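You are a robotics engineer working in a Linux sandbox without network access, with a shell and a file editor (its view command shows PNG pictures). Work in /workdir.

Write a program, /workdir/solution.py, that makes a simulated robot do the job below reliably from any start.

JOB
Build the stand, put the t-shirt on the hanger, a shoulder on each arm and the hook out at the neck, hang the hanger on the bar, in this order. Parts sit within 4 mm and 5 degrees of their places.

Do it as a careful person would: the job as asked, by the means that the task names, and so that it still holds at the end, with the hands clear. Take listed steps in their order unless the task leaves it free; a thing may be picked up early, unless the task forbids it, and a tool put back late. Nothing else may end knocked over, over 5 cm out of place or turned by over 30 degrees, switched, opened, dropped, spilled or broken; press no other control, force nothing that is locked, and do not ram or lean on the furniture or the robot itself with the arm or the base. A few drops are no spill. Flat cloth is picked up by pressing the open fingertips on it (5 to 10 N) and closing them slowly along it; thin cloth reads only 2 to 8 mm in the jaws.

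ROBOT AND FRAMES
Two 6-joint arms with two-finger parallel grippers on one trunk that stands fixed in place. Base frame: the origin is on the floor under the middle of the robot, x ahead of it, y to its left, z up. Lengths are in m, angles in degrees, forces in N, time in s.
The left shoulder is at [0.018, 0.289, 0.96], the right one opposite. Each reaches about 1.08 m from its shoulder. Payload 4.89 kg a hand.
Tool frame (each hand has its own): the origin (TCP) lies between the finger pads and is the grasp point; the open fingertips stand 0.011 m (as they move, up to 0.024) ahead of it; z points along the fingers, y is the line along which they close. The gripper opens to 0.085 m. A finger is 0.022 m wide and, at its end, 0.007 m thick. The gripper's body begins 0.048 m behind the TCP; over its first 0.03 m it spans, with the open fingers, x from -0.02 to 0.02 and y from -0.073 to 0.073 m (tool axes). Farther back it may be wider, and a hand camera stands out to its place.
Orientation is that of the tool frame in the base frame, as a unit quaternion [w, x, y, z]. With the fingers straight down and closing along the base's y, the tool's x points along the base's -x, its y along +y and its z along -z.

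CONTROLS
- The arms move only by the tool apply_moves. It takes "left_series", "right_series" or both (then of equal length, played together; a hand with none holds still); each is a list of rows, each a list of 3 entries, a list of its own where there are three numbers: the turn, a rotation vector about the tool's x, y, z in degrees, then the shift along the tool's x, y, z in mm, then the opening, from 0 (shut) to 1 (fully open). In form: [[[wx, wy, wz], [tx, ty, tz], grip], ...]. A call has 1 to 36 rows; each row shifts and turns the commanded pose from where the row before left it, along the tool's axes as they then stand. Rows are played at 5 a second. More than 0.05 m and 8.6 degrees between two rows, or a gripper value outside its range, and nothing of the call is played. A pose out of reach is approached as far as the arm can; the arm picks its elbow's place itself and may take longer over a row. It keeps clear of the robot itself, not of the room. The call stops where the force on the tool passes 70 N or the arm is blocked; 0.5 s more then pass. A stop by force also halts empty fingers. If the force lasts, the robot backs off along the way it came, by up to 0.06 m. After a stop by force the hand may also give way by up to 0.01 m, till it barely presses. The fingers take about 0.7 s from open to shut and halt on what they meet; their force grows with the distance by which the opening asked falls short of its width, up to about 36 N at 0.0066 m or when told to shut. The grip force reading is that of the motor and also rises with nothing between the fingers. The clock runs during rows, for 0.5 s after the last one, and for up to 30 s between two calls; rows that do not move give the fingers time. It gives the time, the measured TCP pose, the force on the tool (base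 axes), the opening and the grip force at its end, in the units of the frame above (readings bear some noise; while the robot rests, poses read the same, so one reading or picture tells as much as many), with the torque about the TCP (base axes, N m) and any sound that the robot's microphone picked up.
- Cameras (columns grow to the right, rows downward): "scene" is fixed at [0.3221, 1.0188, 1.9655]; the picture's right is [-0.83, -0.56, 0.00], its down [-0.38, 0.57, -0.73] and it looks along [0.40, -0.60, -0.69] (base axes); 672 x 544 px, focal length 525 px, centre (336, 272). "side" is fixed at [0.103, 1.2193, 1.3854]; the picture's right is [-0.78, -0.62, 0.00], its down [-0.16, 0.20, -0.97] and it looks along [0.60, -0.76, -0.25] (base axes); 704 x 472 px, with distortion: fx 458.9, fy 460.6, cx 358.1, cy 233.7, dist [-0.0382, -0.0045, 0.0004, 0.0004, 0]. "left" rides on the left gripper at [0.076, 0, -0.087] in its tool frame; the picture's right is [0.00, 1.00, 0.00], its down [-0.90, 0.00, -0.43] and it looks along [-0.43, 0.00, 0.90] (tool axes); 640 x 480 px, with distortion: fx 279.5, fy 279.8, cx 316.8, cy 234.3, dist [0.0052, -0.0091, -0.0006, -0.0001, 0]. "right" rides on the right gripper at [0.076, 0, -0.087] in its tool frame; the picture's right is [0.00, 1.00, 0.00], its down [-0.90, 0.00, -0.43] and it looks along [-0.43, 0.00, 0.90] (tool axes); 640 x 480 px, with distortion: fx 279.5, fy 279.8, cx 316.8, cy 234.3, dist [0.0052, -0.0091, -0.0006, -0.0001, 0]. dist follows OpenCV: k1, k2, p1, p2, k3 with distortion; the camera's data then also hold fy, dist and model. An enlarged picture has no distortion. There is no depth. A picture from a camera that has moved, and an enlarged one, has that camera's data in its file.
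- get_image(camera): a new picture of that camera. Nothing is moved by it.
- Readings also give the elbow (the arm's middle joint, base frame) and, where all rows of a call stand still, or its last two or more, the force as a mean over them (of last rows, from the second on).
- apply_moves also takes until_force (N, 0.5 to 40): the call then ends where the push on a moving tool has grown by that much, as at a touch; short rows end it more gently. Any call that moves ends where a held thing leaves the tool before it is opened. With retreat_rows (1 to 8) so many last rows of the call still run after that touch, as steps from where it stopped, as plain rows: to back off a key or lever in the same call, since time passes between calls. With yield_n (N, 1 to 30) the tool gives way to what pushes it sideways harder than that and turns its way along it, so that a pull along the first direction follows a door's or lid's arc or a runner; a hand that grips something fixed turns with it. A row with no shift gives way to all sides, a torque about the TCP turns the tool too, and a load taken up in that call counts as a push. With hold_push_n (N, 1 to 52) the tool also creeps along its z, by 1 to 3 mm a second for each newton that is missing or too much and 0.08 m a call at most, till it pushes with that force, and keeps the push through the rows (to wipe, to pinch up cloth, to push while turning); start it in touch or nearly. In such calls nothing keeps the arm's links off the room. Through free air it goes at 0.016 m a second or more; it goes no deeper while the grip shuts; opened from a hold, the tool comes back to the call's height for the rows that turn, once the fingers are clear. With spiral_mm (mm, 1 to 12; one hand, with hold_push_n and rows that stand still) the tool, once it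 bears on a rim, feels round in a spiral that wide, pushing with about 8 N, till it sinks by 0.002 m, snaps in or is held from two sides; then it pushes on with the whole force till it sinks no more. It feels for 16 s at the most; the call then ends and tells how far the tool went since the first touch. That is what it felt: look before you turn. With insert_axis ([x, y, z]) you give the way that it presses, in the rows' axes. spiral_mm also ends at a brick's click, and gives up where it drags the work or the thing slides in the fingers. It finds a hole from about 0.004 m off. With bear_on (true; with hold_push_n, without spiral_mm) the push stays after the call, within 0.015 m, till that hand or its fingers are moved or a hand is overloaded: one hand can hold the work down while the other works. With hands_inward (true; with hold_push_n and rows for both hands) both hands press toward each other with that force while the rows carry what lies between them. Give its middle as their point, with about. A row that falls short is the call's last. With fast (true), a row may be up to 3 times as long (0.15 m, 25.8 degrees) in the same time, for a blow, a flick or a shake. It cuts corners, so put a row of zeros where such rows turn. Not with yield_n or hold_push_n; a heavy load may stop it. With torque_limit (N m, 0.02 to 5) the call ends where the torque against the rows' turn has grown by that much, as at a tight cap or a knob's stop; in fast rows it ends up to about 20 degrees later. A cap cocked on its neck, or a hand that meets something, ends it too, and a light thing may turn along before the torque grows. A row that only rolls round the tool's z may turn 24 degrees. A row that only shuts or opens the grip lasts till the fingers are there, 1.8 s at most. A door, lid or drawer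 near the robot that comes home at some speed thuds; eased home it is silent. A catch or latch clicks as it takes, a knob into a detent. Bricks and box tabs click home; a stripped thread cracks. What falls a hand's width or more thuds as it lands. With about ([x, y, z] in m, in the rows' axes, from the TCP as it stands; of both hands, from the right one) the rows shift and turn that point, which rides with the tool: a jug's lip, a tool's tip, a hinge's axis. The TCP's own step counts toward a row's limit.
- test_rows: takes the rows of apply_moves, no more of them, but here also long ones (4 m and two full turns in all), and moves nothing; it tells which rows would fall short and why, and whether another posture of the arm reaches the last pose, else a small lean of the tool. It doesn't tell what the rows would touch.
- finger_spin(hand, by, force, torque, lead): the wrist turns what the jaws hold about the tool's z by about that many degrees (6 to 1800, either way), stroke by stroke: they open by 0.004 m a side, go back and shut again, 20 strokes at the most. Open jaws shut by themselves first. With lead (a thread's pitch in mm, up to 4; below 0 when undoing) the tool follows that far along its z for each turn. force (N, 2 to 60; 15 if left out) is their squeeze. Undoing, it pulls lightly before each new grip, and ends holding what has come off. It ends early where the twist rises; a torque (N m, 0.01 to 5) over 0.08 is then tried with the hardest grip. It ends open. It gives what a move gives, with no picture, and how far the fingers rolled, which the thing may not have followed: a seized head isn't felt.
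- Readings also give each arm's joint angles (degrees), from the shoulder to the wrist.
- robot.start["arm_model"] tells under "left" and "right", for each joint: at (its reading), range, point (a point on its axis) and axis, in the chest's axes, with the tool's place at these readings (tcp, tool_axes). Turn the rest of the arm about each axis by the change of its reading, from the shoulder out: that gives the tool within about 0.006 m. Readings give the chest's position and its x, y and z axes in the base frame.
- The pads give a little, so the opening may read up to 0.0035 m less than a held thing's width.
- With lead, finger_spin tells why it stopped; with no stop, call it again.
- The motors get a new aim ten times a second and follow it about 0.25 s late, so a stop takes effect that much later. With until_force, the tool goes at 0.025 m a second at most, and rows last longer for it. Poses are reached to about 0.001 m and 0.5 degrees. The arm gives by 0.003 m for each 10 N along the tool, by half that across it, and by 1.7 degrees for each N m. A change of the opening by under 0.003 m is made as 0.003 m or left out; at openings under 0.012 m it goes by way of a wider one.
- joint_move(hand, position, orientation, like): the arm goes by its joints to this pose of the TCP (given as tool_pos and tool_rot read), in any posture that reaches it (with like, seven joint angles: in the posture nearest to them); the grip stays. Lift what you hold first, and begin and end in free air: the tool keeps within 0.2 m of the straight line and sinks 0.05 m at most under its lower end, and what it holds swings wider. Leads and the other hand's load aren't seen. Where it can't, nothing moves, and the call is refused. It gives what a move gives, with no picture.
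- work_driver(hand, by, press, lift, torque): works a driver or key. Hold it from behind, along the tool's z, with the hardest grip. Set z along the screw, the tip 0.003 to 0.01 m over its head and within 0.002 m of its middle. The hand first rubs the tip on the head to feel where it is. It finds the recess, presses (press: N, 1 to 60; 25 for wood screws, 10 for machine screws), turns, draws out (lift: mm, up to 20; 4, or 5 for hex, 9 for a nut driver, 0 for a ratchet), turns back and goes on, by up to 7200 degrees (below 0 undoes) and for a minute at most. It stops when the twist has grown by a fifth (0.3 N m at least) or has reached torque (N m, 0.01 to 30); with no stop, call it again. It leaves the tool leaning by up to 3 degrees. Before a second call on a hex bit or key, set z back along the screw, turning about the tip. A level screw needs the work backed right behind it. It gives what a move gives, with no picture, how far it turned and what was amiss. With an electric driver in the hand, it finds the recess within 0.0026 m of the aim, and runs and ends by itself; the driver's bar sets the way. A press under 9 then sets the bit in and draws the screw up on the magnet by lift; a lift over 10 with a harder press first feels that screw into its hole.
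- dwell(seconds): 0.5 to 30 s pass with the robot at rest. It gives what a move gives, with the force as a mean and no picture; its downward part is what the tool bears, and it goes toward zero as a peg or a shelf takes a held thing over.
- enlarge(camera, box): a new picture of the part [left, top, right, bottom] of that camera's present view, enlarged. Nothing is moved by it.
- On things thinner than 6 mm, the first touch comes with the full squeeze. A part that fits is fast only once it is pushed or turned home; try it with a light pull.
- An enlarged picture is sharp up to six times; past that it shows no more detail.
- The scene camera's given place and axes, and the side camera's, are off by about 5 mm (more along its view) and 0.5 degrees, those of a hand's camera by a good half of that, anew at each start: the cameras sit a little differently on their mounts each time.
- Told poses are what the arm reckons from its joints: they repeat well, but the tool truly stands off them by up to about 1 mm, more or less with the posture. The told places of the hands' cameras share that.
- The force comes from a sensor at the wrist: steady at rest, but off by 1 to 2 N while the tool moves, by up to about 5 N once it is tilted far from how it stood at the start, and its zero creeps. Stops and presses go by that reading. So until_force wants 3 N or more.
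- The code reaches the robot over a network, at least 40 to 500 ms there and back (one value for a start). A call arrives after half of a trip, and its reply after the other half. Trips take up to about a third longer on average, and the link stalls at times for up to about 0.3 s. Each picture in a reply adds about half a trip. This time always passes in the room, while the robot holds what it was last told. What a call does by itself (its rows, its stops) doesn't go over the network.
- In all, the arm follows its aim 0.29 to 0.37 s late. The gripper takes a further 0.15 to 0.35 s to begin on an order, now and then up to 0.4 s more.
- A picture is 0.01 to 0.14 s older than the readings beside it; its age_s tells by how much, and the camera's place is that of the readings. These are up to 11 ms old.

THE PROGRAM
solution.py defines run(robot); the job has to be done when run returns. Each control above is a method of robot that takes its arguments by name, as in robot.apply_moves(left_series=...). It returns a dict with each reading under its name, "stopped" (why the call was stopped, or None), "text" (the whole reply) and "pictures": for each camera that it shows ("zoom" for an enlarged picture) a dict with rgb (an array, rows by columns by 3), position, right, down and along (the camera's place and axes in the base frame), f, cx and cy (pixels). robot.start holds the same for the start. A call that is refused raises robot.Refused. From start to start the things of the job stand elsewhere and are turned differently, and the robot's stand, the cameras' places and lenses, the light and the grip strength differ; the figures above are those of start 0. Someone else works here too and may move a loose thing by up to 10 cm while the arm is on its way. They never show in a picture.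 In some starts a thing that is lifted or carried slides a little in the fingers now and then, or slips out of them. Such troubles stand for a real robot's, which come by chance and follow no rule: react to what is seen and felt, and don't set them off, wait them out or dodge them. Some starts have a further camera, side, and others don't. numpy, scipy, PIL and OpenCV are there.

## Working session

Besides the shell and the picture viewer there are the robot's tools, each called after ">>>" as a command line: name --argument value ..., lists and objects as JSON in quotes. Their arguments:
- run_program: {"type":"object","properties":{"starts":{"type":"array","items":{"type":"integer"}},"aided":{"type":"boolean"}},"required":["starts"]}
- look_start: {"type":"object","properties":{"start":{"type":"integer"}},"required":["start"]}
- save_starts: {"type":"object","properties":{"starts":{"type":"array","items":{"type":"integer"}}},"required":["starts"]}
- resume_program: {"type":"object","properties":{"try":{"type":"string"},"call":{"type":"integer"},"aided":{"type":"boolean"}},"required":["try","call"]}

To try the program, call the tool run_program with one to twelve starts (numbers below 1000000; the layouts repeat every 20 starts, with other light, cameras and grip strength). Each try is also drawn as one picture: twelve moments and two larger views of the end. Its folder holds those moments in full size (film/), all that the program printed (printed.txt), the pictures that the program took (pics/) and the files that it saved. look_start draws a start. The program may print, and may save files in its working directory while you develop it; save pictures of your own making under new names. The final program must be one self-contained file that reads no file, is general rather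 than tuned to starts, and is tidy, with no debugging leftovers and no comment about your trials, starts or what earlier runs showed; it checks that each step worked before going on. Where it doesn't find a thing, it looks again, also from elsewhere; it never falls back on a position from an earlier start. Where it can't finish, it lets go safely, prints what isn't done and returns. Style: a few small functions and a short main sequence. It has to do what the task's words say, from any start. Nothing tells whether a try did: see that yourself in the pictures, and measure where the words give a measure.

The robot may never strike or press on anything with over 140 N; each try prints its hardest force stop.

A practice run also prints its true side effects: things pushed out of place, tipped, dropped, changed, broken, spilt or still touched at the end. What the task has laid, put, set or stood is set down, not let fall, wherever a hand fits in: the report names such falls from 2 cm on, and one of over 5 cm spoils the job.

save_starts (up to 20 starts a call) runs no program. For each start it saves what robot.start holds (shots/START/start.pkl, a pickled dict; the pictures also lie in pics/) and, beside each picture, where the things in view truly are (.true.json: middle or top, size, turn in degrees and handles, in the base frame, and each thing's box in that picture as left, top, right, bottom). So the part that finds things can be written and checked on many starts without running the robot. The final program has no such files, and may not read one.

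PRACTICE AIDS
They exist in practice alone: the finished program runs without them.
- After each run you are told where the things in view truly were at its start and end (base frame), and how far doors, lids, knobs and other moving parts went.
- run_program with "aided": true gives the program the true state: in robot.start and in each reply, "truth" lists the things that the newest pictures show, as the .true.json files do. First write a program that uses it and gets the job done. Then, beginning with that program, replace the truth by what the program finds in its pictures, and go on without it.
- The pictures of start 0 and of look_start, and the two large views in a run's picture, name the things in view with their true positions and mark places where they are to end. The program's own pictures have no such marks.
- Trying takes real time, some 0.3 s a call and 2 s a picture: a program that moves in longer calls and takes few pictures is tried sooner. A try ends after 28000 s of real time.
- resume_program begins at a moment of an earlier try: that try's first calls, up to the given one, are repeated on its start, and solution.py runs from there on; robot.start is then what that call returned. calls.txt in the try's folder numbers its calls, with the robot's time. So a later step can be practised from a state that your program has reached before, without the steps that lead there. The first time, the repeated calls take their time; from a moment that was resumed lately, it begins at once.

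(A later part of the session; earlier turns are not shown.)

```bash
cd /workdir; cat src/a_core.py src/b_kin.py src/c_cam.py
```

```text
import numpy as np
import cv2
from scipy import ndimage, optimize
from scipy.spatial.transform import Rotation

HANDS = ('left', 'right')
OTHER = {'left': 'right', 'right': 'left'}
SIDE = {'left': 1, 'right': -1}
X, Y, Z = np.eye(3)
SPAN = 0.085


class Failed(Exception):
    """A step did not work."""


def unit(v):
    return np.asarray(v, float) / np.linalg.norm(v)


def turn(axis, degrees):
    return Rotation.from_rotvec(unit(axis) * np.radians(degrees)).as_matrix()


def frame(p, R=np.eye(3)):
    T = np.eye(4)
    T[:3, :3], T[:3, 3] = R, p
    return T


def aim(p, along, camera_side):
    """Tool pose at p with the fingers along `along` and the camera toward `camera_side`."""
    z = unit(along)
    y = unit(np.cross(z, camera_side))
    return frame(p, np.column_stack([np.cross(y, z), y, z]))


def tool(p, yaw=0.0, lean=0.0, roll=0.0):
    """Tool pose: fingers down, leaned by `lean` toward the heading `yaw`, rolled about themselves."""
    return frame(p, turn(Z, yaw) @ turn(Y, 180 - lean) @ turn(Z, roll))


def shifted(T, d):
    return frame(T[:3, 3] + d, T[:3, :3])


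def heading(degrees):
    return np.array([np.cos(np.radians(degrees)), np.sin(np.radians(degrees)), 0.0])


def yaw_of(v):
    return float(np.degrees(np.arctan2(v[1], v[0])))


def wrap(degrees, period=360):
    return (degrees + period / 2) % period - period / 2


def angle_between(A, B):
    return float(np.degrees(Rotation.from_matrix(A[:3, :3].T @ B[:3, :3]).magnitude()))


def blend(A, B, s):
    w = Rotation.from_matrix(A[:3, :3].T @ B[:3, :3]).as_rotvec()
    return frame(A[:3, 3] + s * (B[:3, 3] - A[:3, 3]), A[:3, :3] @ Rotation.from_rotvec(w * s).as_matrix())


def steps_between(A, B, step, swing):
    return max(1, int(np.ceil(max(np.linalg.norm(B[:3, 3] - A[:3, 3]) / step, angle_between(A, B) / swing))))


def rows_of(start, poses, grip):
    rows = []
    for k, T in enumerate(poses):
        D = np.linalg.inv(start) @ T
        rows.append([np.degrees(Rotation.from_matrix(D[:3, :3]).as_rotvec()).tolist(), (D[:3, 3] * 1000).tolist(),
                     float(grip[k] if np.ndim(grip) else grip)])
        start = T
    return rows


class Rig:
    def __init__(self, robot):
        self.robot = robot
        self.now = dict(robot.start)
        self.grip = {h: (1.0 if self.now[h + '_finger_gap'] > 0.08 else 0.0 if self.now[h + '_grip_force'] > 5 else self.now[h + '_finger_gap'] / SPAN) for h in HANDS}

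    def call(self, name, **args):
        reply = getattr(self.robot, name)(**args)
        self.now.update(reply)
        return reply

    def pose(self, hand):
        w, x, y, z = self.now[hand + '_tool_rot']
        return frame(self.now[hand + '_tool_pos'], Rotation.from_quat([x, y, z, w]).as_matrix())

    def gap(self, hand):
        return self.now[hand + '_finger_gap']

    def force(self, hand):
        return np.array(self.now[hand + '_force'])

    def joints(self, hand):
        return np.delete(np.array(self.now[hand + '_joint angles']), 2)

    def play(self, paths, grips=None, **options):
        """Plays equally long lists of poses; returns why it was stopped, or None."""
        self.grip.update(grips or {})
        rows = {h: rows_of(self.pose(h), path, self.grip[h]) for h, path in paths.items()}
        for h in paths:
            self.grip[h] = rows[h][-1][2]
        count = len(next(iter(rows.values())))
        for k in range(0, count, 36):
            reply = self.call('apply_moves', **{h + '_series': r[k:k + 36] for h, r in rows.items()}, **options)
            if reply['stopped']:
                return reply['stopped']
        return None

    def move(self, step=0.04, swing=8.0, rest=0, grips=None, options=None, **goals):
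        """Straight moves through one pose or a list of poses for each hand named."""
        goals = {h: (g if isinstance(g, list) else [g]) for h, g in goals.items()}
        at = {h: self.pose(h) for h in goals}
        paths = {h: [] for h in goals}
        for k in range(len(next(iter(goals.values())))):
            n = max(steps_between(at[h], goals[h][k], step, swing) for h in goals)
            for h in goals:
                paths[h] += [blend(at[h], goals[h][k], (i + 1) / n) for i in range(n)]
                at[h] = goals[h][k]
        for h in goals:
            paths[h] += [at[h]] * rest
        return self.play(paths, grips, **(options or {}))

    def go(self, hand, goal, **args):
        return self.move(**{hand: goal}, **args)

    def jaws(self, hand, opening, rows=3):
        self.play({hand: [self.pose(hand)] * rows}, {hand: opening})
        return self.gap(hand)

    def picture(self, camera, box=None):
        if box is None:
            return self.call('get_image', camera=camera)['pictures'][camera]
        return self.call('enlarge', camera=camera, box=[int(v) for v in box])['pictures']['zoom']


# ---------------------------------------------------------------- the arms

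SHOULDER = np.array([0.06, 0.42, 0.96])
UPPER, FORE, OFFSET, WRIST, HAND_LENGTH = 0.425, 0.392, 0.134, 0.1, 0.242
TOOL_AT_ZERO = np.array([[-1.0, 0, 0], [0, 0, -1], [0, -1, 0]])
LIMITS = np.array([[-170, 170], [-95, 112], [2, 164], [-66, 273], [-170, 170], [-175, 175]], float)
MIRROR = np.diag([1.0, -1, 1, 1])


def rot(k, degrees):
    c, s = np.cos(np.radians(degrees)), np.sin(np.radians(degrees))
    i, j = (k + 1) % 3, (k + 2) % 3
    R = np.eye(3)
    R[i, i], R[i, j], R[j, i], R[j, j] = c, -s, s, c
    return R


def links(hand, q):
    """Tool pose and the corner points of the arm for six joint angles."""
    R1 = rot(2, -q[0])
    R2 = R1 @ rot(1, q[1])
    R3 = R2 @ rot(1, q[2])
    R4 = R3 @ rot(1, -q[3])
    R = R4 @ rot(0, q[4]) @ rot(1, q[5]) @ TOOL_AT_ZERO
    out = R1[:, 1]
    elbow = SHOULDER + UPPER * R2[:, 2]
    fore = elbow + FORE * R3[:, 2]
    knee = fore - OFFSET * out
    wrist = knee + WRIST * R4[:, 0]
    T = frame(wrist + HAND_LENGTH * R[:, 2], R)
    points = np.array([SHOULDER - 0.138 * out, elbow - 0.138 * out, elbow - 0.007 * out, fore - 0.007 * out, knee, wrist])
    return (T, points) if hand == 'left' else (MIRROR @ T @ MIRROR, points * [1, -1, 1])


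def joints_for(hand, T, flip=1):
    """Joint angles that reach T with the elbow up, or None; `flip` picks the wrist's side."""
    T = T if hand == 'left' else MIRROR @ T @ MIRROR
    w = T[:3, 3] - HAND_LENGTH * T[:3, 2] - SHOULDER
    radius = np.hypot(w[0], w[1])
    if radius < OFFSET + 0.01:
        return None
    swing = np.degrees(np.arctan2(w[1], w[0]) + np.arcsin(OFFSET / radius))
    R1 = rot(2, -swing)
    w, R = R1 @ w, R1 @ T[:3, :3] @ TOOL_AT_ZERO.T
    q5 = flip * np.degrees(np.arccos(np.clip(R[1, 1], -1, 1)))
    pitch = np.arctan2(flip * R[0, 1], flip * R[2, 1])
    q6 = np.degrees(np.arctan2(flip * R[1, 0], -flip * R[1, 2]))
    x, z = w[0] - WRIST * np.cos(pitch), w[2] + WRIST * np.sin(pitch)
    c = (x * x + z * z - UPPER ** 2 - FORE ** 2) / (2 * UPPER * FORE)
    if abs(c) > 1:
        return None
    q3 = np.arccos(c)
    q2 = np.arctan2(x, z) - np.arctan2(FORE * np.sin(q3), UPPER + FORE * np.cos(q3))
    q4 = wrap(np.degrees(q2 + q3 - pitch) - 103.5) + 103.5
    return np.array([-swing, np.degrees(q2), np.degrees(q3), q4, q5, q6])


def slack(q):
    """How far, in degrees, a posture is from the joints' ends, the stretched elbow and the lined-up wrist."""
    if q is None:
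        return -100.0
    return float(min(np.min(q - LIMITS[:, 0]), np.min(LIMITS[:, 1] - q), q[2] - 12, abs(q[4]) - 15, 165 - abs(q[4])))


# ---------------------------------------------------------------- cameras

LENS = np.array([0.076, 0.0, -0.087])


def axes_of(pic):
    return np.array([pic['right'], pic['down'], pic['along']], float)


def lens_of(pic):
    K = np.array([[pic['f'], 0, pic['cx']], [0, pic.get('fy', pic['f']), pic['cy']], [0, 0, 1.0]])
    return K, np.array(pic.get('dist', np.zeros(5)), float)


def project(pic, points):
    """Pixel coordinates (pixel centres at whole numbers) of points in the base frame."""
    c = (np.asarray(points, float) - pic['position']) @ axes_of(pic).T
    K, (k1, k2, p1, p2, k3) = lens_of(pic)
    depth = np.maximum(c[..., 2], 1e-4)
    x, y = c[..., 0] / depth, c[..., 1] / depth
    r2 = np.minimum(x * x + y * y, 3.0)
    gain = 1 + r2 * (k1 + r2 * (k2 + r2 * k3))
    u = x * gain + 2 * p1 * x * y + p2 * (r2 + 2 * x * x)
    v = y * gain + p1 * (r2 + 2 * y * y) + 2 * p2 * x * y
    return np.stack([K[0, 0] * u + K[0, 2], K[1, 1] * v + K[1, 2]], -1) - 0.5


def rays(pic, pixels):
    pixels = np.asarray(pixels, float)
    flat = cv2.undistortPoints(pixels.reshape(-1, 1, 2) + 0.5, *lens_of(pic)).reshape(-1, 2)
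    d = np.column_stack([flat, np.ones(len(flat))]) @ axes_of(pic)
    return (d / np.linalg.norm(d, axis=1, keepdims=True)).reshape(pixels.shape[:-1] + (3,))


def on_level(pic, pixels, z):
    d = rays(pic, pixels)
    return pic['position'] + d * ((z - pic['position'][2]) / d[..., 2:])


def zoom_on(rig, camera, point, size):
    """Enlarged picture of a field `size` metres wide round a point."""
    pic = dict(rig.robot.start['pictures'][camera])
    if camera in HANDS:
        T = rig.pose(camera)
        R = T[:3, :3]
        pic.update(position=T[:3, 3] + R @ LENS, right=R @ Y, down=R @ [-0.903, 0, -0.43], along=R @ [-0.43, 0, 0.903])
    full = np.array(pic['rgb'].shape[1::-1])
    half = full / 2 * np.clip(size * pic['f'] / np.linalg.norm(point - pic['position']) / full[0], 1 / 6, 1)
    middle = np.clip(project(pic, point), half, full - half)
    return rig.picture(camera, np.round(np.r_[middle - half, middle + half]))
```

```bash
cd /workdir; cat exp/common.py; cat exp/sh6.py; cat dev/lib.py dev/mont.py dev/fake.py
```

```text
import time
def shirt(rig):
    return [t for t in rig.now['truth'] if t['name']=='t-shirt'][0]
def stamp(rig,msg=''):
    print(f"[{time.strftime('%H:%M:%S')} t={rig.now['clock']}] {msg} gaps {rig.gap('left')} {rig.gap('right')} F {rig.force('left')} {rig.force('right')}", flush=True)
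def tell(rig):
    s=shirt(rig); print('   own',s['own_corners'],'neck',s['neck'],'open',s['lies_open'],'c',s['centre'], flush=True)
def save(name,pic):
    im=pic['rgb']
    if pic['down'][2]>0.2: im=im[::-1,::-1]
    cv2.imwrite(name+'.png',np.ascontiguousarray(im[...,::-1]))
def pinch(rig,hand,p,yaw,lean=0,opening=0.5):
    T=tool([p[0],p[1],0.85],yaw,lean)
    rig.go(hand,[T,shifted(T,-0.095*Z)],grips={hand:opening})
    s=rig.go(hand,shifted(T,-0.125*Z),step=0.005,options=dict(until_force=4))
    stamp(rig,f'touch {s} {rig.pose(hand)[:3,3]}')
    s=rig.play({hand:[rig.pose(hand)]*4},{hand:[opening*.6,opening*.3,0,0]},hold_push_n=6)
    stamp(rig,f'pinch {s} {rig.pose(hand)[:3,3]}')
def layout(rig):
    b=[t for t in rig.robot.start['truth'] if t['name']=='rail base'][0]['centre']
    L=[(.857,.092),(.846,-.191),(.882,-.073),(.856,.036),(.903,.053),(.908,-.017),(.947,-.068),(.906,-.087),(.899,-.039),(.915,-.058),(.913,-.038),(.901,-.022),(.888,.003),(.927,-.067),(.897,.083),(.926,-.033),(.915,.01),(.91,-.022),(.916,-.052),(.939,-.061)]
    return int(np.argmin(np.linalg.norm(np.array(L)-b[:2],axis=1)))
FAST=dict(step=0.048,swing=8.5)
def mv(rig,**a):
    goals={h:a[h] for h in HANDS if h in a}
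    for h,g in goals.items():
        at=rig.pose(h)
        for T in (g if isinstance(g,list) else [g]):
            for s in np.linspace(0.1,1,10):
                q=joints_for(h,blend(at,T,s))
                if slack(q)<0: raise Failed(f'{h} no reach {q} {T[:3,3]}')
            at=T
    a={**FAST,**a}
    s=rig.move(**a)
    if s: raise Failed(s)
    for h,g in goals.items():
        T=g[-1] if isinstance(g,list) else g
        e=np.linalg.norm(rig.pose(h)[:3,3]-T[:3,3])
        if e>0.01: raise Failed(f'{h} short by {e} '+rig.now['text'][:300])
def eye(cam_at,target,roll=0,up=12):
    """tool pose whose camera sits at cam_at and has target `up` degrees off tool z toward the fingers"""
    d=unit(np.array(target)-cam_at)
    T=tool([0,0,0],yaw_of(d),90+np.degrees(np.arcsin(d[2]))-up)
    T[:3,3]=np.array(cam_at)-T[:3,:3]@LENS
    return T
def take_sleeve(rig):
    sh=[t for t in rig.robot.start['truth'] if t['name']=='t-shirt'][0]
    p=np.array(sh['corners'][0])
    T=tool([p[0],p[1],0.85],-45)
    mv(rig,left=[T,shifted(T,-0.106*Z)],grips={'left':0.6})
    rig.jaws('left',0,1)
    stamp(rig,'closed')
    return p
def truth(rig,name): return [t for t in rig.now['truth'] if t['name']==name]
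def hanger_frame(t):
    u=heading(t['yaw']); v=heading(t['yaw']+90)
    return frame([t['centre'][0],t['centre'][1],0.7425],np.column_stack([u,v,Z]))
GR=aim([0.017,0.060,0],[-0.567,-0.824,0],[-0.824,0.567,0])
def fetch_hanger(rig,GR=GR,vh=-115):
    H=hanger_frame([t for t in rig.robot.start['truth'] if t['name']=='hanger'][0])
    for lean in (10,15,20,25,30,35):
        z=np.array([0,np.sin(np.radians(lean)),-np.cos(np.radians(lean))])
        GL=aim(np.array([0,-0.0975,0])-0.008*z,z,X)
        if min(slack(joints_for('left',shifted(H@GL,dz*Z))) for dz in (0,0.08))>8: break
    T=H@GL
    mv(rig,left=[shifted(T,[-0.1,0,0.15]),shifted(T,0.05*Z)],grips={'left':0.35})
    mv(rig,left=T,step=0.02)
    rig.jaws('left',0,1); stamp(rig,f'hanger gripped lean {lean}')
    mv(rig,left=[shifted(T,0.05*Z),shifted(T,[-0.15,-0.05,0.25])])
    H2=frame([0.62,0.08,1.12],np.column_stack([heading(vh-90),heading(vh),Z]))
    TR=H2@GR
    back=shifted(TR,-0.08*TR[:3,2])
    mv(rig,left=H2@GL,right=back,grips={'right':0.5})
    mv(rig,right=TR,step=0.02)
    save('handover',rig.picture('right'))
    rig.jaws('right',0,1); stamp(rig,'right gripped')
    rig.jaws('left',0.4,1)
    mv(rig,left=shifted(rig.pose('left'),-0.1*rig.pose('left')[:3,2]))
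    rig.picture('right'); print(truth(rig,'hanger'),H2[:3,3])
def hanger_at(point,uv,f,tilt):
    a=np.radians(tilt); F=heading(f)
    u=Z*np.cos(a)-F*np.sin(a); v=-F*np.cos(a)-Z*np.sin(a)
    return frame(np.array(point)-uv[0]*u-uv[1]*v,np.column_stack([u,v,np.cross(u,v)]))
TIP=(-0.184,-0.080); APEX=(0,0.013)
def run(robot):
    rig=Rig(robot)
    n=layout(rig)
    roll,side,tilt={15:(-135,0.004,35),18:(-150,0.003,35),13:(-150,0.003,50),0:(-135,0.006,50),11:(-165,0.002,40)}[n]
    stamp(rig,f'layout {n}')
    fetch_hanger(rig)
    C=np.array([0.63,0.24,1.40]); f=45; F=heading(f); roll+=7
    N=C+[0,0,-0.31]-0.04*F
    mv(rig,left=tool([0.6,0.45,1.05],-45),right=hanger_at(N-0.14*F+0.05*Z,TIP,f,tilt)@GR)
    p=take_sleeve(rig)
    mv(rig,left=[tool([p[0],p[1],1.0],-45),tool(C+[0,0.12,0],-20,15,roll/2),tool(C,-20,15,roll)],rest=4)
    def snap(name):
        save(name,rig.picture('right')); save(name+'s',zoom_on(rig,'scene',N,0.6)); save(name+'l',rig.picture('left')); stamp(rig,name); tell(rig)
    snap('a')
    N=np.array(shirt(rig)['neck'])+side*heading(f+90)+0.01*Z
    mv(rig,right=hanger_at(N-0.03*F+0.01*Z,TIP,f,tilt)@GR,step=0.03)
    snap('b')
    mv(rig,right=hanger_at(N+0.025*F-0.025*Z,TIP,f,tilt)@GR,step=0.015)
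    snap('c')
    mv(rig,right=hanger_at(N+0.08*F-0.11*Z,TIP,f,35)@GR,step=0.02)
    snap('d')
    A=np.array([C[0],C[1],N[2]-0.075])-0.02*F
    mv(rig,right=hanger_at(A,APEX,f,32)@GR,step=0.025,rest=2)
    snap('e')
    for k in range(1,7):
        mv(rig,right=hanger_at(A-0.025*k*Z,APEX,f,30)@GR,step=0.0125,rest=2)
        snap(f'f{k}')
        if rig.gap('left')<0.001: break
import glob
for f in sorted(glob.glob('/workdir/src/[a-y]_*.py')): exec(compile(open(f).read(),f,'exec'))
import json, pickle, os, sys
np.set_printoptions(precision=4,suppress=True,linewidth=180)
def loadpic(path):
    p=json.load(open(path[:-4]+'.json')); p={k:(np.array(v) if isinstance(v,list) else v) for k,v in p.items()}
    p['rgb']=cv2.imread(path)[...,::-1].copy(); return p
def wr(name,im,gamma=1):
    im=np.asarray(im)
    if im.dtype==bool: im=im*255
    if gamma!=1: im=255*(im/255.)**gamma
    im=np.clip(im,0,255).astype(np.uint8)
    cv2.imwrite(name,im[...,::-1] if im.ndim==3 else im)
def ortho(pic,centre,size,z,px=0.0005,yaw=0):
    """top view: image up = +x (rotated by yaw), image left = +y"""
    nx,ny=int(size[0]/px),int(size[1]/px)
    i,j=np.mgrid[:nx,:ny]
    P=np.array([centre[0],centre[1],z])+((nx/2-i)*px)[...,None]*heading(yaw)+((ny/2-j)*px)[...,None]*heading(yaw+90)
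    uv=project(pic,P).astype(np.float32)
    return cv2.remap(pic['rgb'],uv[...,0],uv[...,1],cv2.INTER_CUBIC)
#!/usr/bin/env python3
import sys,cv2,numpy as np,os
out=sys.argv[1]; cols=int(sys.argv[2]); w=int(sys.argv[3]); fs=sys.argv[4:]
h=int(w*0.75)
ims=[]
for f in fs:
    im=cv2.imread(f); s=min(w/im.shape[1],h/im.shape[0])
    im=cv2.resize(im,None,fx=s,fy=s,interpolation=cv2.INTER_AREA)
    c=np.zeros((h,w,3),np.uint8); c[:im.shape[0],:im.shape[1]]=im[:h,:w]
    cv2.putText(c,os.path.basename(f)[:-4],(4,14),0,0.45,(0,255,255),1)
    ims.append(c)
while len(ims)%cols: ims.append(ims[0]*0)
cv2.imwrite(out,np.vstack([np.hstack(ims[i:i+cols]) for i in range(0,len(ims),cols)]))
"""kinematic dry run of solution.py: python3 dev/fake.py START"""
import sys,pickle,json,glob,numpy as np,os
src=open('/workdir/solution.py').read(); G={}; exec(compile(src,'solution.py','exec'),G)
from scipy.spatial.transform import Rotation
os.makedirs('/tmp/fk',exist_ok=True); os.chdir('/tmp/fk')
class Fake:
    class Refused(Exception): pass
    def __init__(s,n):
        s.start=pickle.load(open(f'/workdir/shots/{n}/start.pkl','rb'))
        th={}
        for f in glob.glob(f'/workdir/shots/{n}/pics/*.true.json'):
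            for x in json.load(open(f))['things']: th[(x['name'],tuple(x['centre']))]=x
        s.start['truth']=list(th.values()); s.now=dict(s.start)
        for t in s.start['truth']:
            if t['name']=='t-shirt': t['neck']=[0.63,0.2,1.08]
        s.T={h:G['Rig'](s).pose(h) for h in ('left','right')}
    def apply_moves(s,**a):
        for h in s.T:
            for w,t,g in a.get(h+'_series',[]):
                assert np.linalg.norm(w)<8.6*(3 if a.get('fast') else 1)+1e-6 and np.linalg.norm(t)<50*(3 if a.get('fast') else 1)+1e-6
                s.T[h]=s.T[h]@G['frame'](np.array(t)/1000,Rotation.from_rotvec(np.radians(w)).as_matrix())
                s.now[h+'_finger_gap']=max(0.002,g*0.085)
            q=G['joints_for'](h,s.T[h])
            x,y,z,w=Rotation.from_matrix(s.T[h][:3,:3]).as_quat()
            s.now[h+'_tool_rot']=[w,x,y,z]; s.now[h+'_tool_pos']=list(s.T[h][:3,3])
            if q is not None: s.now[h+'_joint angles']=list(np.insert(q,2,0))
        s.now['clock']=round(s.now['clock']+0.7+0.2*max(len(a.get(h+'_series',[])) for h in s.T),1)
        return dict(s.now)
    def dwell(s,seconds): s.now['clock']+=seconds; return dict(s.now)
    def get_image(s,camera): return dict(s.now,pictures=s.start['pictures'])
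    def enlarge(s,camera,box): return dict(s.now,pictures={'zoom':s.start['pictures'][camera]})
np.set_printoptions(precision=3,suppress=True,linewidth=200)
for n in sys.argv[1:]:
    import io,contextlib,traceback
    buf=io.StringIO(); r=Fake(int(n))
    try:
        with contextlib.redirect_stdout(buf): G['run'](r)
        print(n,'ok',r.now['clock'])
    except Exception as e:
        print(n,buf.getvalue()[-300:]); print(''.join(traceback.format_exc().splitlines(True)[-9:]))
```

```bash
cd /workdir/runs/010_start11; python3 ../../dev/mont.py /tmp/m1.png 4 400 a.png b.png c.png d.png e.png f2.png f4.png f6.png as.png bs.png cs.png ds.png es.png f2s.png f4s.png f6s.png; cat printed.txt | cut -c1-400; nproc; free -g
```

```text
[09:35:54 t=0.0] layout 11 gaps 0.0851 0.0851 F [0. 0. 0.] [0. 0. 0.]
[09:36:00 t=7.5] hanger gripped lean 10 gaps 0.0046 0.0851 F [0.1 0.7 0.3] [-0.1 -0.1 -0.1]
[09:36:13 t=18.4] right gripped gaps 0.0046 0.0049 F [-0.6  0.8  0.8] [-3.9 -0.6 -0.3]
[{'name': 'hanger', 'centre': [0.619, 0.082, 1.121], 'size': [0.367, 0.005, 0.198], 'yaw': 155.0, 'tilt': 90, 'foot_top_z': [1.117, 1.124]}] [0.62 0.08 1.12]
[09:36:53 t=29.7] closed gaps 0.0021 0.0049 F [ 0.3 -0.5  0.5] [-3.7 -0.3 -0.7]
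[09:39:02 t=37.1] a gaps 0.0018 0.0049 F [ 0.5  1.5 -1.4] [-3.5 -0.6 -0.6]
   own [[0.624, 0.25, 0.988], [0.666, 0.257, 0.808], [0.559, 0.282, 0.837], [0.622, 0.237, 1.363]] neck [0.589, 0.196, 1.08] open 0.11 c [0.621, 0.256, 1.07]
[09:39:38 t=40.0] b gaps 0.0018 0.0049 F [ 0.6  0.3 -0.9] [-3.7 -0.2 -0.8]
   own [[0.624, 0.246, 0.988], [0.665, 0.253, 0.807], [0.559, 0.275, 0.837], [0.622, 0.237, 1.363]] neck [0.592, 0.193, 1.08] open 0.11 c [0.621, 0.253, 1.07]
[09:40:18 t=43.2] c gaps 0.0018 0.0049 F [ 0.2  0.3 -1.2] [-3.9 -0.7 -0.4]
   own [[0.626, 0.248, 0.988], [0.667, 0.256, 0.808], [0.56, 0.271, 0.836], [0.622, 0.237, 1.363]] neck [0.602, 0.193, 1.08] open 0.11 c [0.622, 0.253, 1.07]
[09:41:01 t=46.3] d gaps 0.0018 0.0049 F [-0.4  0.8 -1.1] [-3.9 -0.9 -0.5]
   own [[0.638, 0.272, 0.987], [0.672, 0.274, 0.807], [0.565, 0.246, 0.831], [0.624, 0.238, 1.362]] neck [0.631, 0.226, 1.073] open 0.1 c [0.628, 0.262, 1.069]
[09:41:57 t=50.2] e gaps 0.0018 0.0049 F [ 0.1  0.2 -0.4] [-3.7 -0.4 -0.6]
   own [[0.667, 0.303, 0.99], [0.63, 0.292, 0.804], [0.622, 0.228, 0.828], [0.63, 0.241, 1.362]] neck [0.686, 0.283, 1.082] open 0.1 c [0.622, 0.271, 1.07]
[09:42:38 t=53.1] f1 gaps 0.0018 0.0049 F [-0.1  0.6 -0.9] [-3.3 -0.3 -0.3]
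   own [[0.662, 0.298, 0.989], [0.63, 0.289, 0.804], [0.613, 0.225, 0.827], [0.63, 0.241, 1.362]] neck [0.682, 0.272, 1.079] open 0.1 c [0.619, 0.27, 1.069]
[09:43:21 t=56.2] f2 gaps 0.0018 0.0049 F [ 0.   0.4 -0.8] [-3.5  0.   0. ]
   own [[0.657, 0.293, 0.987], [0.628, 0.285, 0.804], [0.603, 0.222, 0.827], [0.63, 0.24, 1.362]] neck [0.677, 0.262, 1.077] open 0.09 c [0.617, 0.267, 1.069]
[09:44:02 t=59.2] f3 gaps 0.0018 0.0049 F [ 0.1  0.2 -1.7] [-3.1 -0.6  0.7]
   own [[0.653, 0.292, 0.984], [0.634, 0.285, 0.802], [0.601, 0.24, 0.813], [0.63, 0.24, 1.361]] neck [0.67, 0.257, 1.073] open 0.09 c [0.617, 0.269, 1.064]
[09:44:47 t=62.3] f4 gaps 0.0018 0.0049 F [ 0.   0.2 -3.3] [-3.2 -0.2  2.3]
   own [[0.65, 0.287, 0.98], [0.633, 0.286, 0.796], [0.594, 0.258, 0.802], [0.63, 0.241, 1.36]] neck [0.664, 0.251, 1.067] open 0.1 c [0.617, 0.268, 1.057]
[09:45:30 t=65.3] f5 gaps 0.0018 0.0049 F [ 0.1  0.3 -5.5] [-2.7  0.2  4.7]
   own [[0.642, 0.288, 0.971], [0.631, 0.298, 0.786], [0.588, 0.271, 0.793], [0.631, 0.242, 1.36]] neck [0.66, 0.248, 1.057] open 0.09 c [0.616, 0.267, 1.046]
[09:46:11 t=68.4] f6 gaps 0.0018 0.0049 F [ 0.3 -0.2 -9.6] [-2.6  0.3  8.1]
   own [[0.635, 0.286, 0.965], [0.625, 0.302, 0.779], [0.582, 0.276, 0.785], [0.633, 0.246, 1.357]] neck [0.664, 0.247, 1.052] open 0.1 c [0.613, 0.264, 1.037]
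2
               total        used        free      shared  buff/cache   available
Mem:               3           0           3           0           0           3
Swap:              0           0           0
```

View /tmp/m1.png

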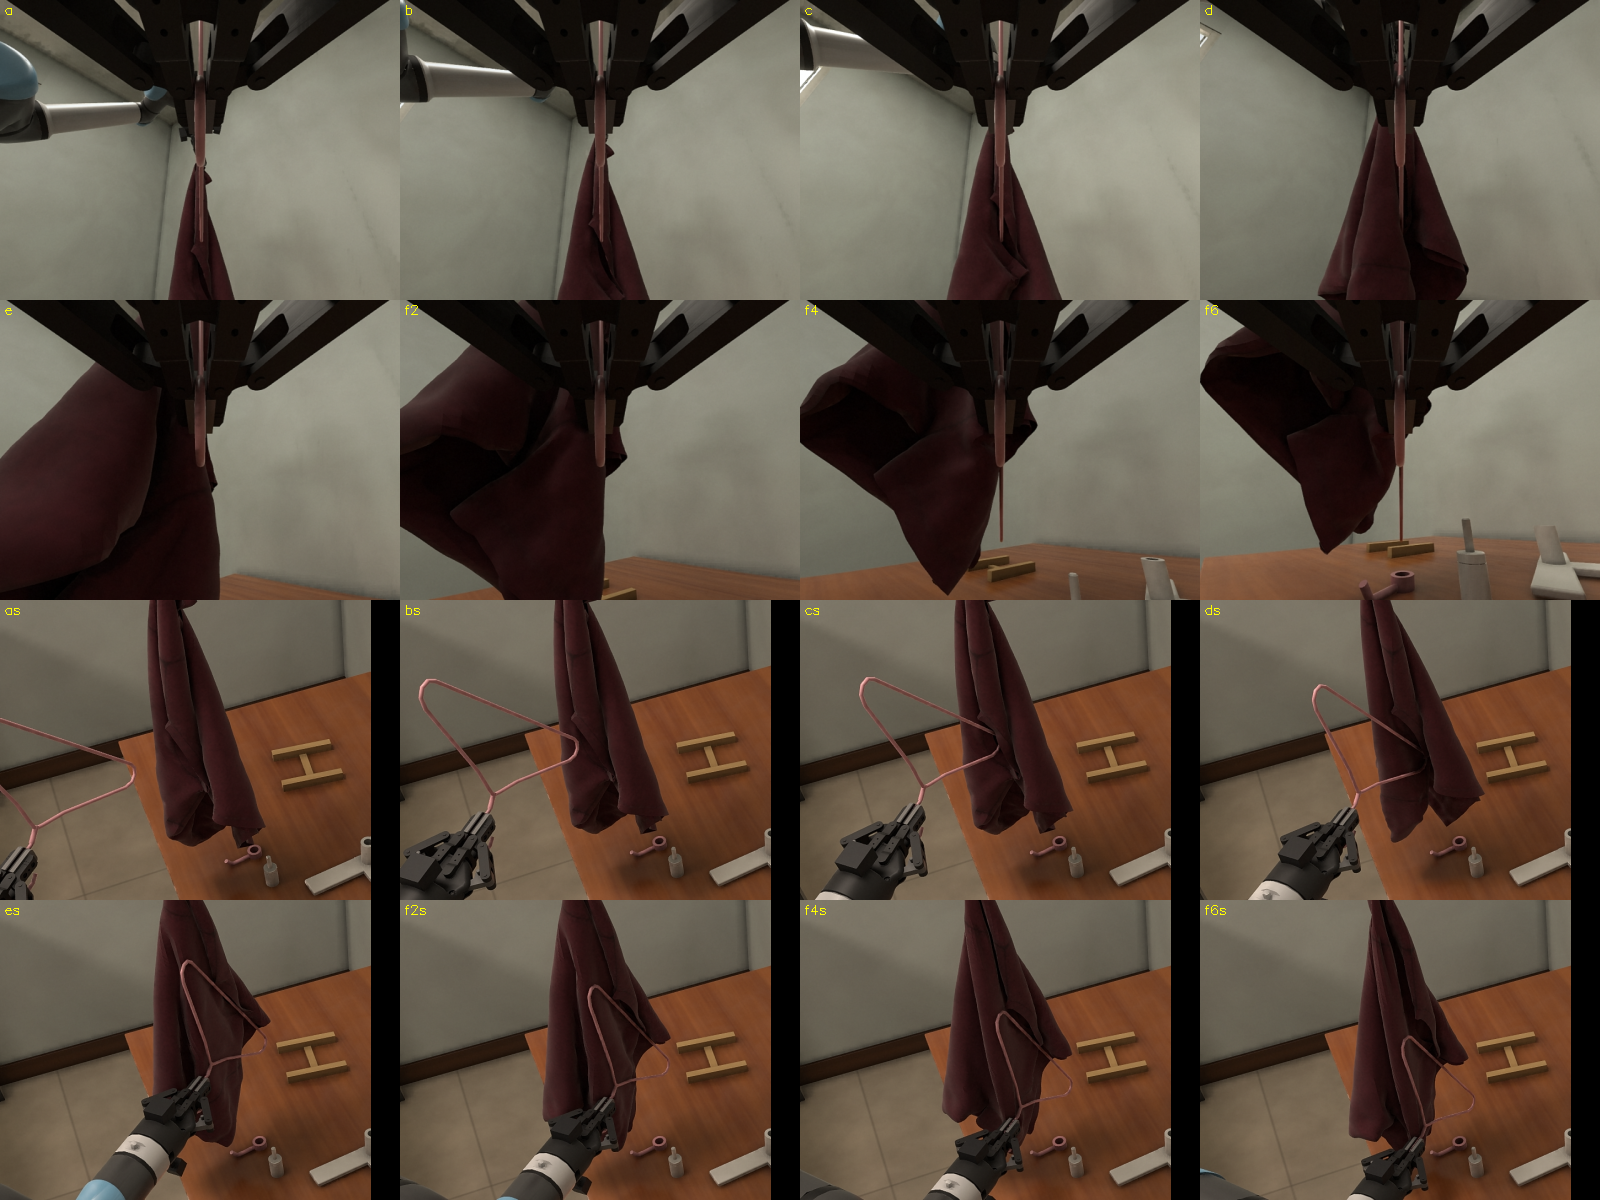

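```bash
cd /workdir/runs/010_start11; python3 ../../dev/mont.py /tmp/m1.png 3 600 as.png cs.png f6s.png a.png b.png f6l.png; python3 - <<'E'
import cv2,numpy as np
im=cv2.imread('/tmp/m1.png'); cv2.imwrite('/tmp/m1.png',(255*(im/255.)**0.6).astype(np.uint8))
E
ls /workdir/pics /workdir/start0/pics /workdir/runs/*/ | head -100
```

```text
/workdir/pics:

/workdir/runs/002_start13/:
calls.txt
film.png
pics
printed.txt
solution.py

/workdir/runs/003_start13/:
calls.txt
film.png
printed.txt
solution.py

/workdir/runs/004_start13/:
calls.txt
film.png
printed.txt
solution.py

/workdir/runs/005_start13/:
calls.txt
film.png
printed.txt
r.png
solution.py

/workdir/runs/005_start19/:
calls.txt
film.png
printed.txt
r.png
solution.py

/workdir/runs/005_start6/:
calls.txt
film.png
printed.txt
r.png
solution.py

/workdir/runs/005_start7/:
calls.txt
film.png
printed.txt
r.png
solution.py

/workdir/runs/006_start0/:
calls.txt
film.png
left.png
printed.txt
right.png
scene.png
scene2.png
side.png
side2.png
solution.py

/workdir/runs/006_start11/:
calls.txt
film.png
left.png
printed.txt
right.png
scene.png
scene2.png
side.png
side2.png
solution.py

/workdir/runs/006_start14/:
calls.txt
film.png
left.png
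printed.txt
right.png
scene.png
scene2.png
side.png
side2.png
solution.py

/workdir/runs/007_start0/:
calls.txt
film.png
grab2.png
left.png
printed.txt
right.png
scene.png
scene2.png
side.png
side2.png
solution.py

/workdir/runs/007_start14/:
calls.txt
```

View /tmp/m1.png

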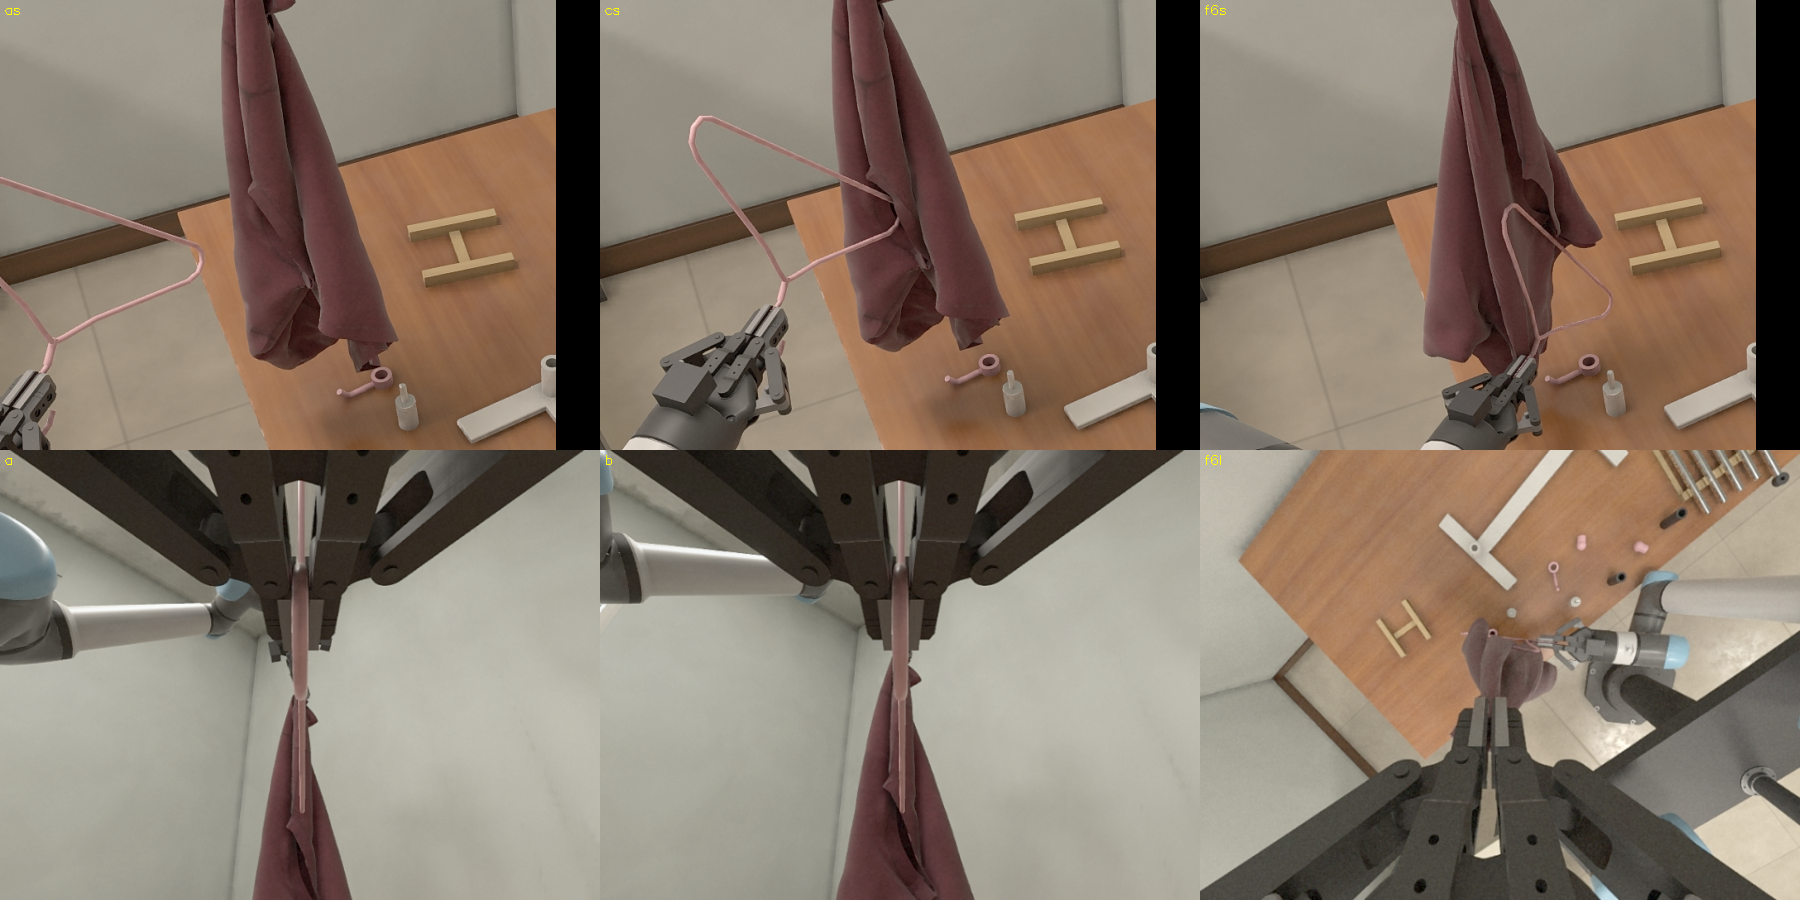

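View /workdir/start0/pics/000_scene.png

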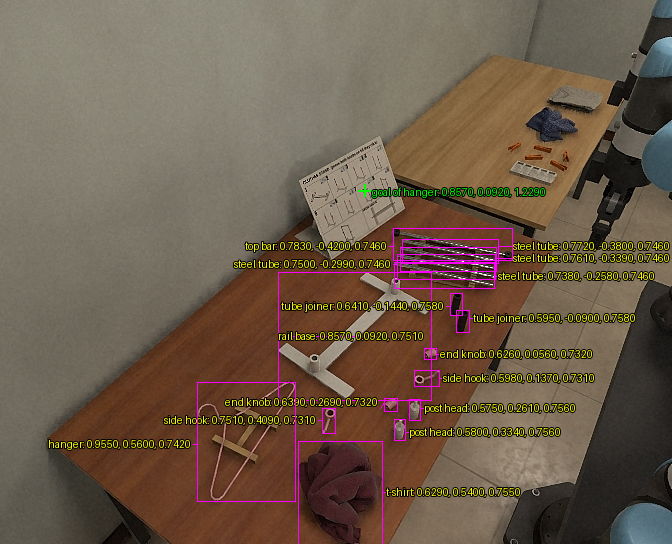

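```bash
cd /workdir; ls runs/008_start13 runs/009_start15 runs/009_start18 runs/002_start13/pics; python3 - <<'E'
import json,glob
for f in glob.glob('/workdir/shots/13/pics/*scene.true.json'):
    for t in json.load(open(f))['things']: print(t)
E
cat runs/009_start15/printed.txt | cut -c1-250; tail -30 runs/009_start15/solution.py
```

```text
runs/002_start13/pics:
001_zoom.png

runs/008_start13:
calls.txt
film.png
grab0.png
grab1.png
left.png
printed.txt
right.png
scene.png
scene2.png
side.png
side2.png
solution.py

runs/009_start15:
all0.png
all1.png
all2.png
calls.txt
film.png
neck0.png
neck1.png
neck2.png
printed.txt
solution.py

runs/009_start18:
all0.png
all1.png
all2.png
calls.txt
film.png
neck0.png
neck1.png
neck2.png
printed.txt
solution.py
{'name': 'rail base', 'centre': [0.927, -0.067, 0.751], 'size': [0.44, 0.26, 0.062], 'yaw': -91.0, 'tilt': 0, 'foot_top_z': [0.72, 0.782], 'box': [265, 216, 439, 323]}
{'name': 'steel tube', 'centre': [0.936, -0.385, 0.746], 'size': [0.016, 0.016, 0.335], 'yaw': -106.0, 'tilt': 90, 'foot_top_z': [0.737, 0.755], 'box': [453, 216, 495, 330]}
{'name': 'steel tube', 'centre': [0.913, -0.466, 0.746], 'size': [0.016, 0.016, 0.335], 'yaw': -106.0, 'tilt': 90, 'foot_top_z': [0.737, 0.755], 'box': [485, 227, 526, 342]}
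{'name': 'tube joiner', 'centre': [0.685, -0.362, 0.758], 'size': [0.025, 0.025, 0.076], 'yaw': -106.0, 'tilt': 0, 'foot_top_z': [0.72, 0.796], 'box': [458, 355, 474, 372]}
{'name': 'side hook', 'centre': [0.693, 0.154, 0.731], 'size': [0.077, 0.027, 0.023], 'yaw': 17.0, 'tilt': 2, 'foot_top_z': [0.718, 0.743], 'box': [255, 330, 267, 361]}
{'name': 'post head', 'centre': [0.763, 0.026, 0.756], 'size': [0.025, 0.025, 0.072], 'yaw': 8.0, 'tilt': 0, 'foot_top_z': [0.72, 0.792], 'box': [308, 315, 318, 329]}
{'name': 'steel tube', 'centre': [0.925, -0.425, 0.746], 'size': [0.016, 0.016, 0.335], 'yaw': -106.0, 'tilt': 90, 'foot_top_z': [0.737, 0.755], 'box': [469, 222, 510, 336]}
{'name': 'steel tube', 'centre': [0.902, -0.506, 0.746], 'size': [0.016, 0.016, 0.335], 'yaw': -106.0, 'tilt': 90, 'foot_top_z': [0.737, 0.755], 'box': [501, 232, 541, 348]}
{'name': 'tube joiner', 'centre': [0.672, -0.178, 0.758], 'size': [0.025, 0.025, 0.076], 'yaw': -143.0, 'tilt': 0, 'foot_top_z': [0.72, 0.796], 'box': [385, 354, 398, 371]}
{'name': 'side hook', 'centre': [0.675, -0.056, 0.731], 'size': [0.077, 0.027, 0.023], 'yaw': -11.0, 'tilt': 2, 'foot_top_z': [0.718, 0.743], 'box': [334, 344, 347, 375]}
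{'name': 'post head', 'centre': [0.659, -0.288, 0.756], 'size': [0.025, 0.025, 0.072], 'yaw': 102.0, 'tilt': 0, 'foot_top_z': [0.72, 0.792], 'box': [428, 366, 441, 380]}
{'name': 'top bar', 'centre': [0.89, -0.546, 0.746], 'size': [0.427, 0.027, 0.016], 'yaw': -16.0, 'tilt': 8, 'foot_top_z': [0.736, 0.756], 'box': [511, 222, 562, 370]}
{'name': 'end knob', 'centre': [0.594, -0.068, 0.732], 'size': [0.025, 0.025, 0.032], 'yaw': 83.0, 'tilt': 85, 'foot_top_z': [0.718, 0.746], 'box': [337, 386, 351, 397]}
{'name': 'end knob', 'centre': [0.696, -0.113, 0.732], 'size': [0.025, 0.025, 0.032], 'yaw': 77.0, 'tilt': 85, 'foot_top_z': [0.718, 0.746], 'box': [358, 347, 372, 358]}
{'name': 't-shirt', 'centre': [0.729, 0.39, 0.755], 'corners': [[0.632, 0.483, 0.734], [0.636, 0.366, 0.745], [0.748, 0.27, 0.723], [0.838, 0.407, 0.723]], 'top_z': 0.824, 'own_corners': [[0.696, 0.373, 0.734], [0.662, 0.402, 0.721], [0.707, 0.345, 0.721], [0.642, 0.457, 0.721]], 'lies_open': 0.15, 'neck': [0.771, 0.405, 0.722], 'box': [124, 282, 218, 363]}
{'name': 'hanger', 'centre': [0.999, 0.378, 0.742], 'size': [0.367, 0.005, 0.198], 'yaw': -78.0, 'tilt': 90, 'foot_top_z': [0.74, 0.745], 'box': [123, 195, 261, 267]}
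[09:28:21 t=0.0] layout 15 gaps 0.0852 0.0852 F [0. 0. 0.] [0. 0. 0.]
[09:28:57 t=11.9] closed gaps 0.0021 0.0852 F [-0.6  0.2  2.8] [1.4 0.9 2.4]
   own [[0.637, 0.23, 0.973], [0.673, 0.26, 0.792], [0.572, 0.222, 0.819], [0.635, 0.234, 1.344]] neck [0.635, 0.18, 1.061] open 0.11 c [0.629, 0.233, 1.054]
turn -44.45754882122333
[09:31:05 t=20.4] roll -80.54245117877667 gaps 0.0021 0.0852 F [ 0.4  0.1 -1. ] [1.8 1.4 2.3]
   own [[0.644, 0.231, 0.977], [0.688, 0.216, 0.798], [0.596, 0.283, 0.824], [0.647, 0.235, 1.347]] neck [0.6, 0.201, 1.064] open 0.11 c [0.64, 0.237, 1.058]
   own [[0.644, 0.233, 0.977], [0.688, 0.22, 0.798], [0.596, 0.284, 0.824], [0.647, 0.235, 1.347]] neck [0.601, 0.201, 1.064] open 0.11 c [0.64, 0.239, 1.058]
turn 47.7453267603841
[09:31:43 t=23.2] roll -128.28777793916078 gaps 0.0021 0.0852 F [ 0.   0.  -0.9] [1.9 1.6 2.5]
   own [[0.633, 0.234, 0.973], [0.672, 0.259, 0.793], [0.565, 0.231, 0.819], [0.631, 0.238, 1.342]] neck [0.627, 0.181, 1.06] open 0.11 c [0.625, 0.235, 1.054]
   own [[0.633, 0.234, 0.972], [0.673, 0.259, 0.793], [0.564, 0.233, 0.819], [0.631, 0.238, 1.342]] neck [0.625, 0.182, 1.06] open 0.11 c [0.625, 0.235, 1.054]
turn 42.00126755749534
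[09:32:19 t=26.1] roll -170.28904549665612 gaps 0.0021 0.0852 F [-0.3  0.7 -1. ] [2.  1.  2.5]
   own [[0.623, 0.23, 0.972], [0.636, 0.276, 0.792], [0.575, 0.181, 0.819], [0.618, 0.23, 1.341]] neck [0.653, 0.186, 1.059] open 0.11 c [0.617, 0.225, 1.053]
    stamp(rig,'closed')
    return p
def run(robot):
    rig=Rig(robot)
    n=layout(rig)
    stamp(rig,f'layout {n}')
    hg=[t for t in rig.now['truth'] if t['name']=='hanger'][0]
    if n==15:
        c=np.array(hg['centre'])
        mv(rig,left=eye(c+[-0.08,0,0.3],c,up=15))
        zoom_on(rig,'left',c,0.42)
        zoom_on(rig,'left',c+[0.05,0,0],0.15)
    C=np.array([0.63,0.22,1.38])
    cam=np.array([0.38,-0.1,1.14])
    mv(rig,right=eye(cam,C-[0,0,0.27]))
    p=take_sleeve(rig)
    face=yaw_of(cam-C)
    offs={15:[0,40,80],18:[0,-40,-80]}[n]
    roll=0
    mv(rig,left=[tool([p[0],p[1],1.0],-45),tool(C,-20,15,-25-100)],rest=2); roll=-125
    for k,o in enumerate(offs):
        rig.picture('right'); s=shirt(rig); tell(rig)
        d=wrap(face+o-yaw_of(np.array(s['neck'])-s['centre']))
        print('turn',d)
        for cand in (roll-d,roll-d+360,roll-d-360):
            if slack(joints_for('left',tool(C,-20,15,cand)))>0 and abs(cand)<200: break
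        mv(rig,left=[tool(C,-20,15,r) for r in np.linspace(roll,cand,4)[1:]],rest=3); roll=cand
        save(f'all{k}',zoom_on(rig,'right',C-[0,0,0.27],0.8))
        save(f'neck{k}',zoom_on(rig,'right',np.array(shirt(rig)['neck']),0.3))
        stamp(rig,f'roll {roll}'); tell(rig)
```

```bash
cd /workdir/runs; python3 ../dev/mont.py /tmp/m1.png 3 640 009_start15/neck0.png 009_start15/neck1.png 009_start15/neck2.png 009_start15/all0.png 009_start15/all1.png 002_start13/pics/001_zoom.png; python3 - <<'E'
import cv2,numpy as np
im=cv2.imread('/tmp/m1.png'); cv2.imwrite('/tmp/m1.png',(255*(im/255.)**0.55).astype(np.uint8))
E
```

```text
(no output)
```

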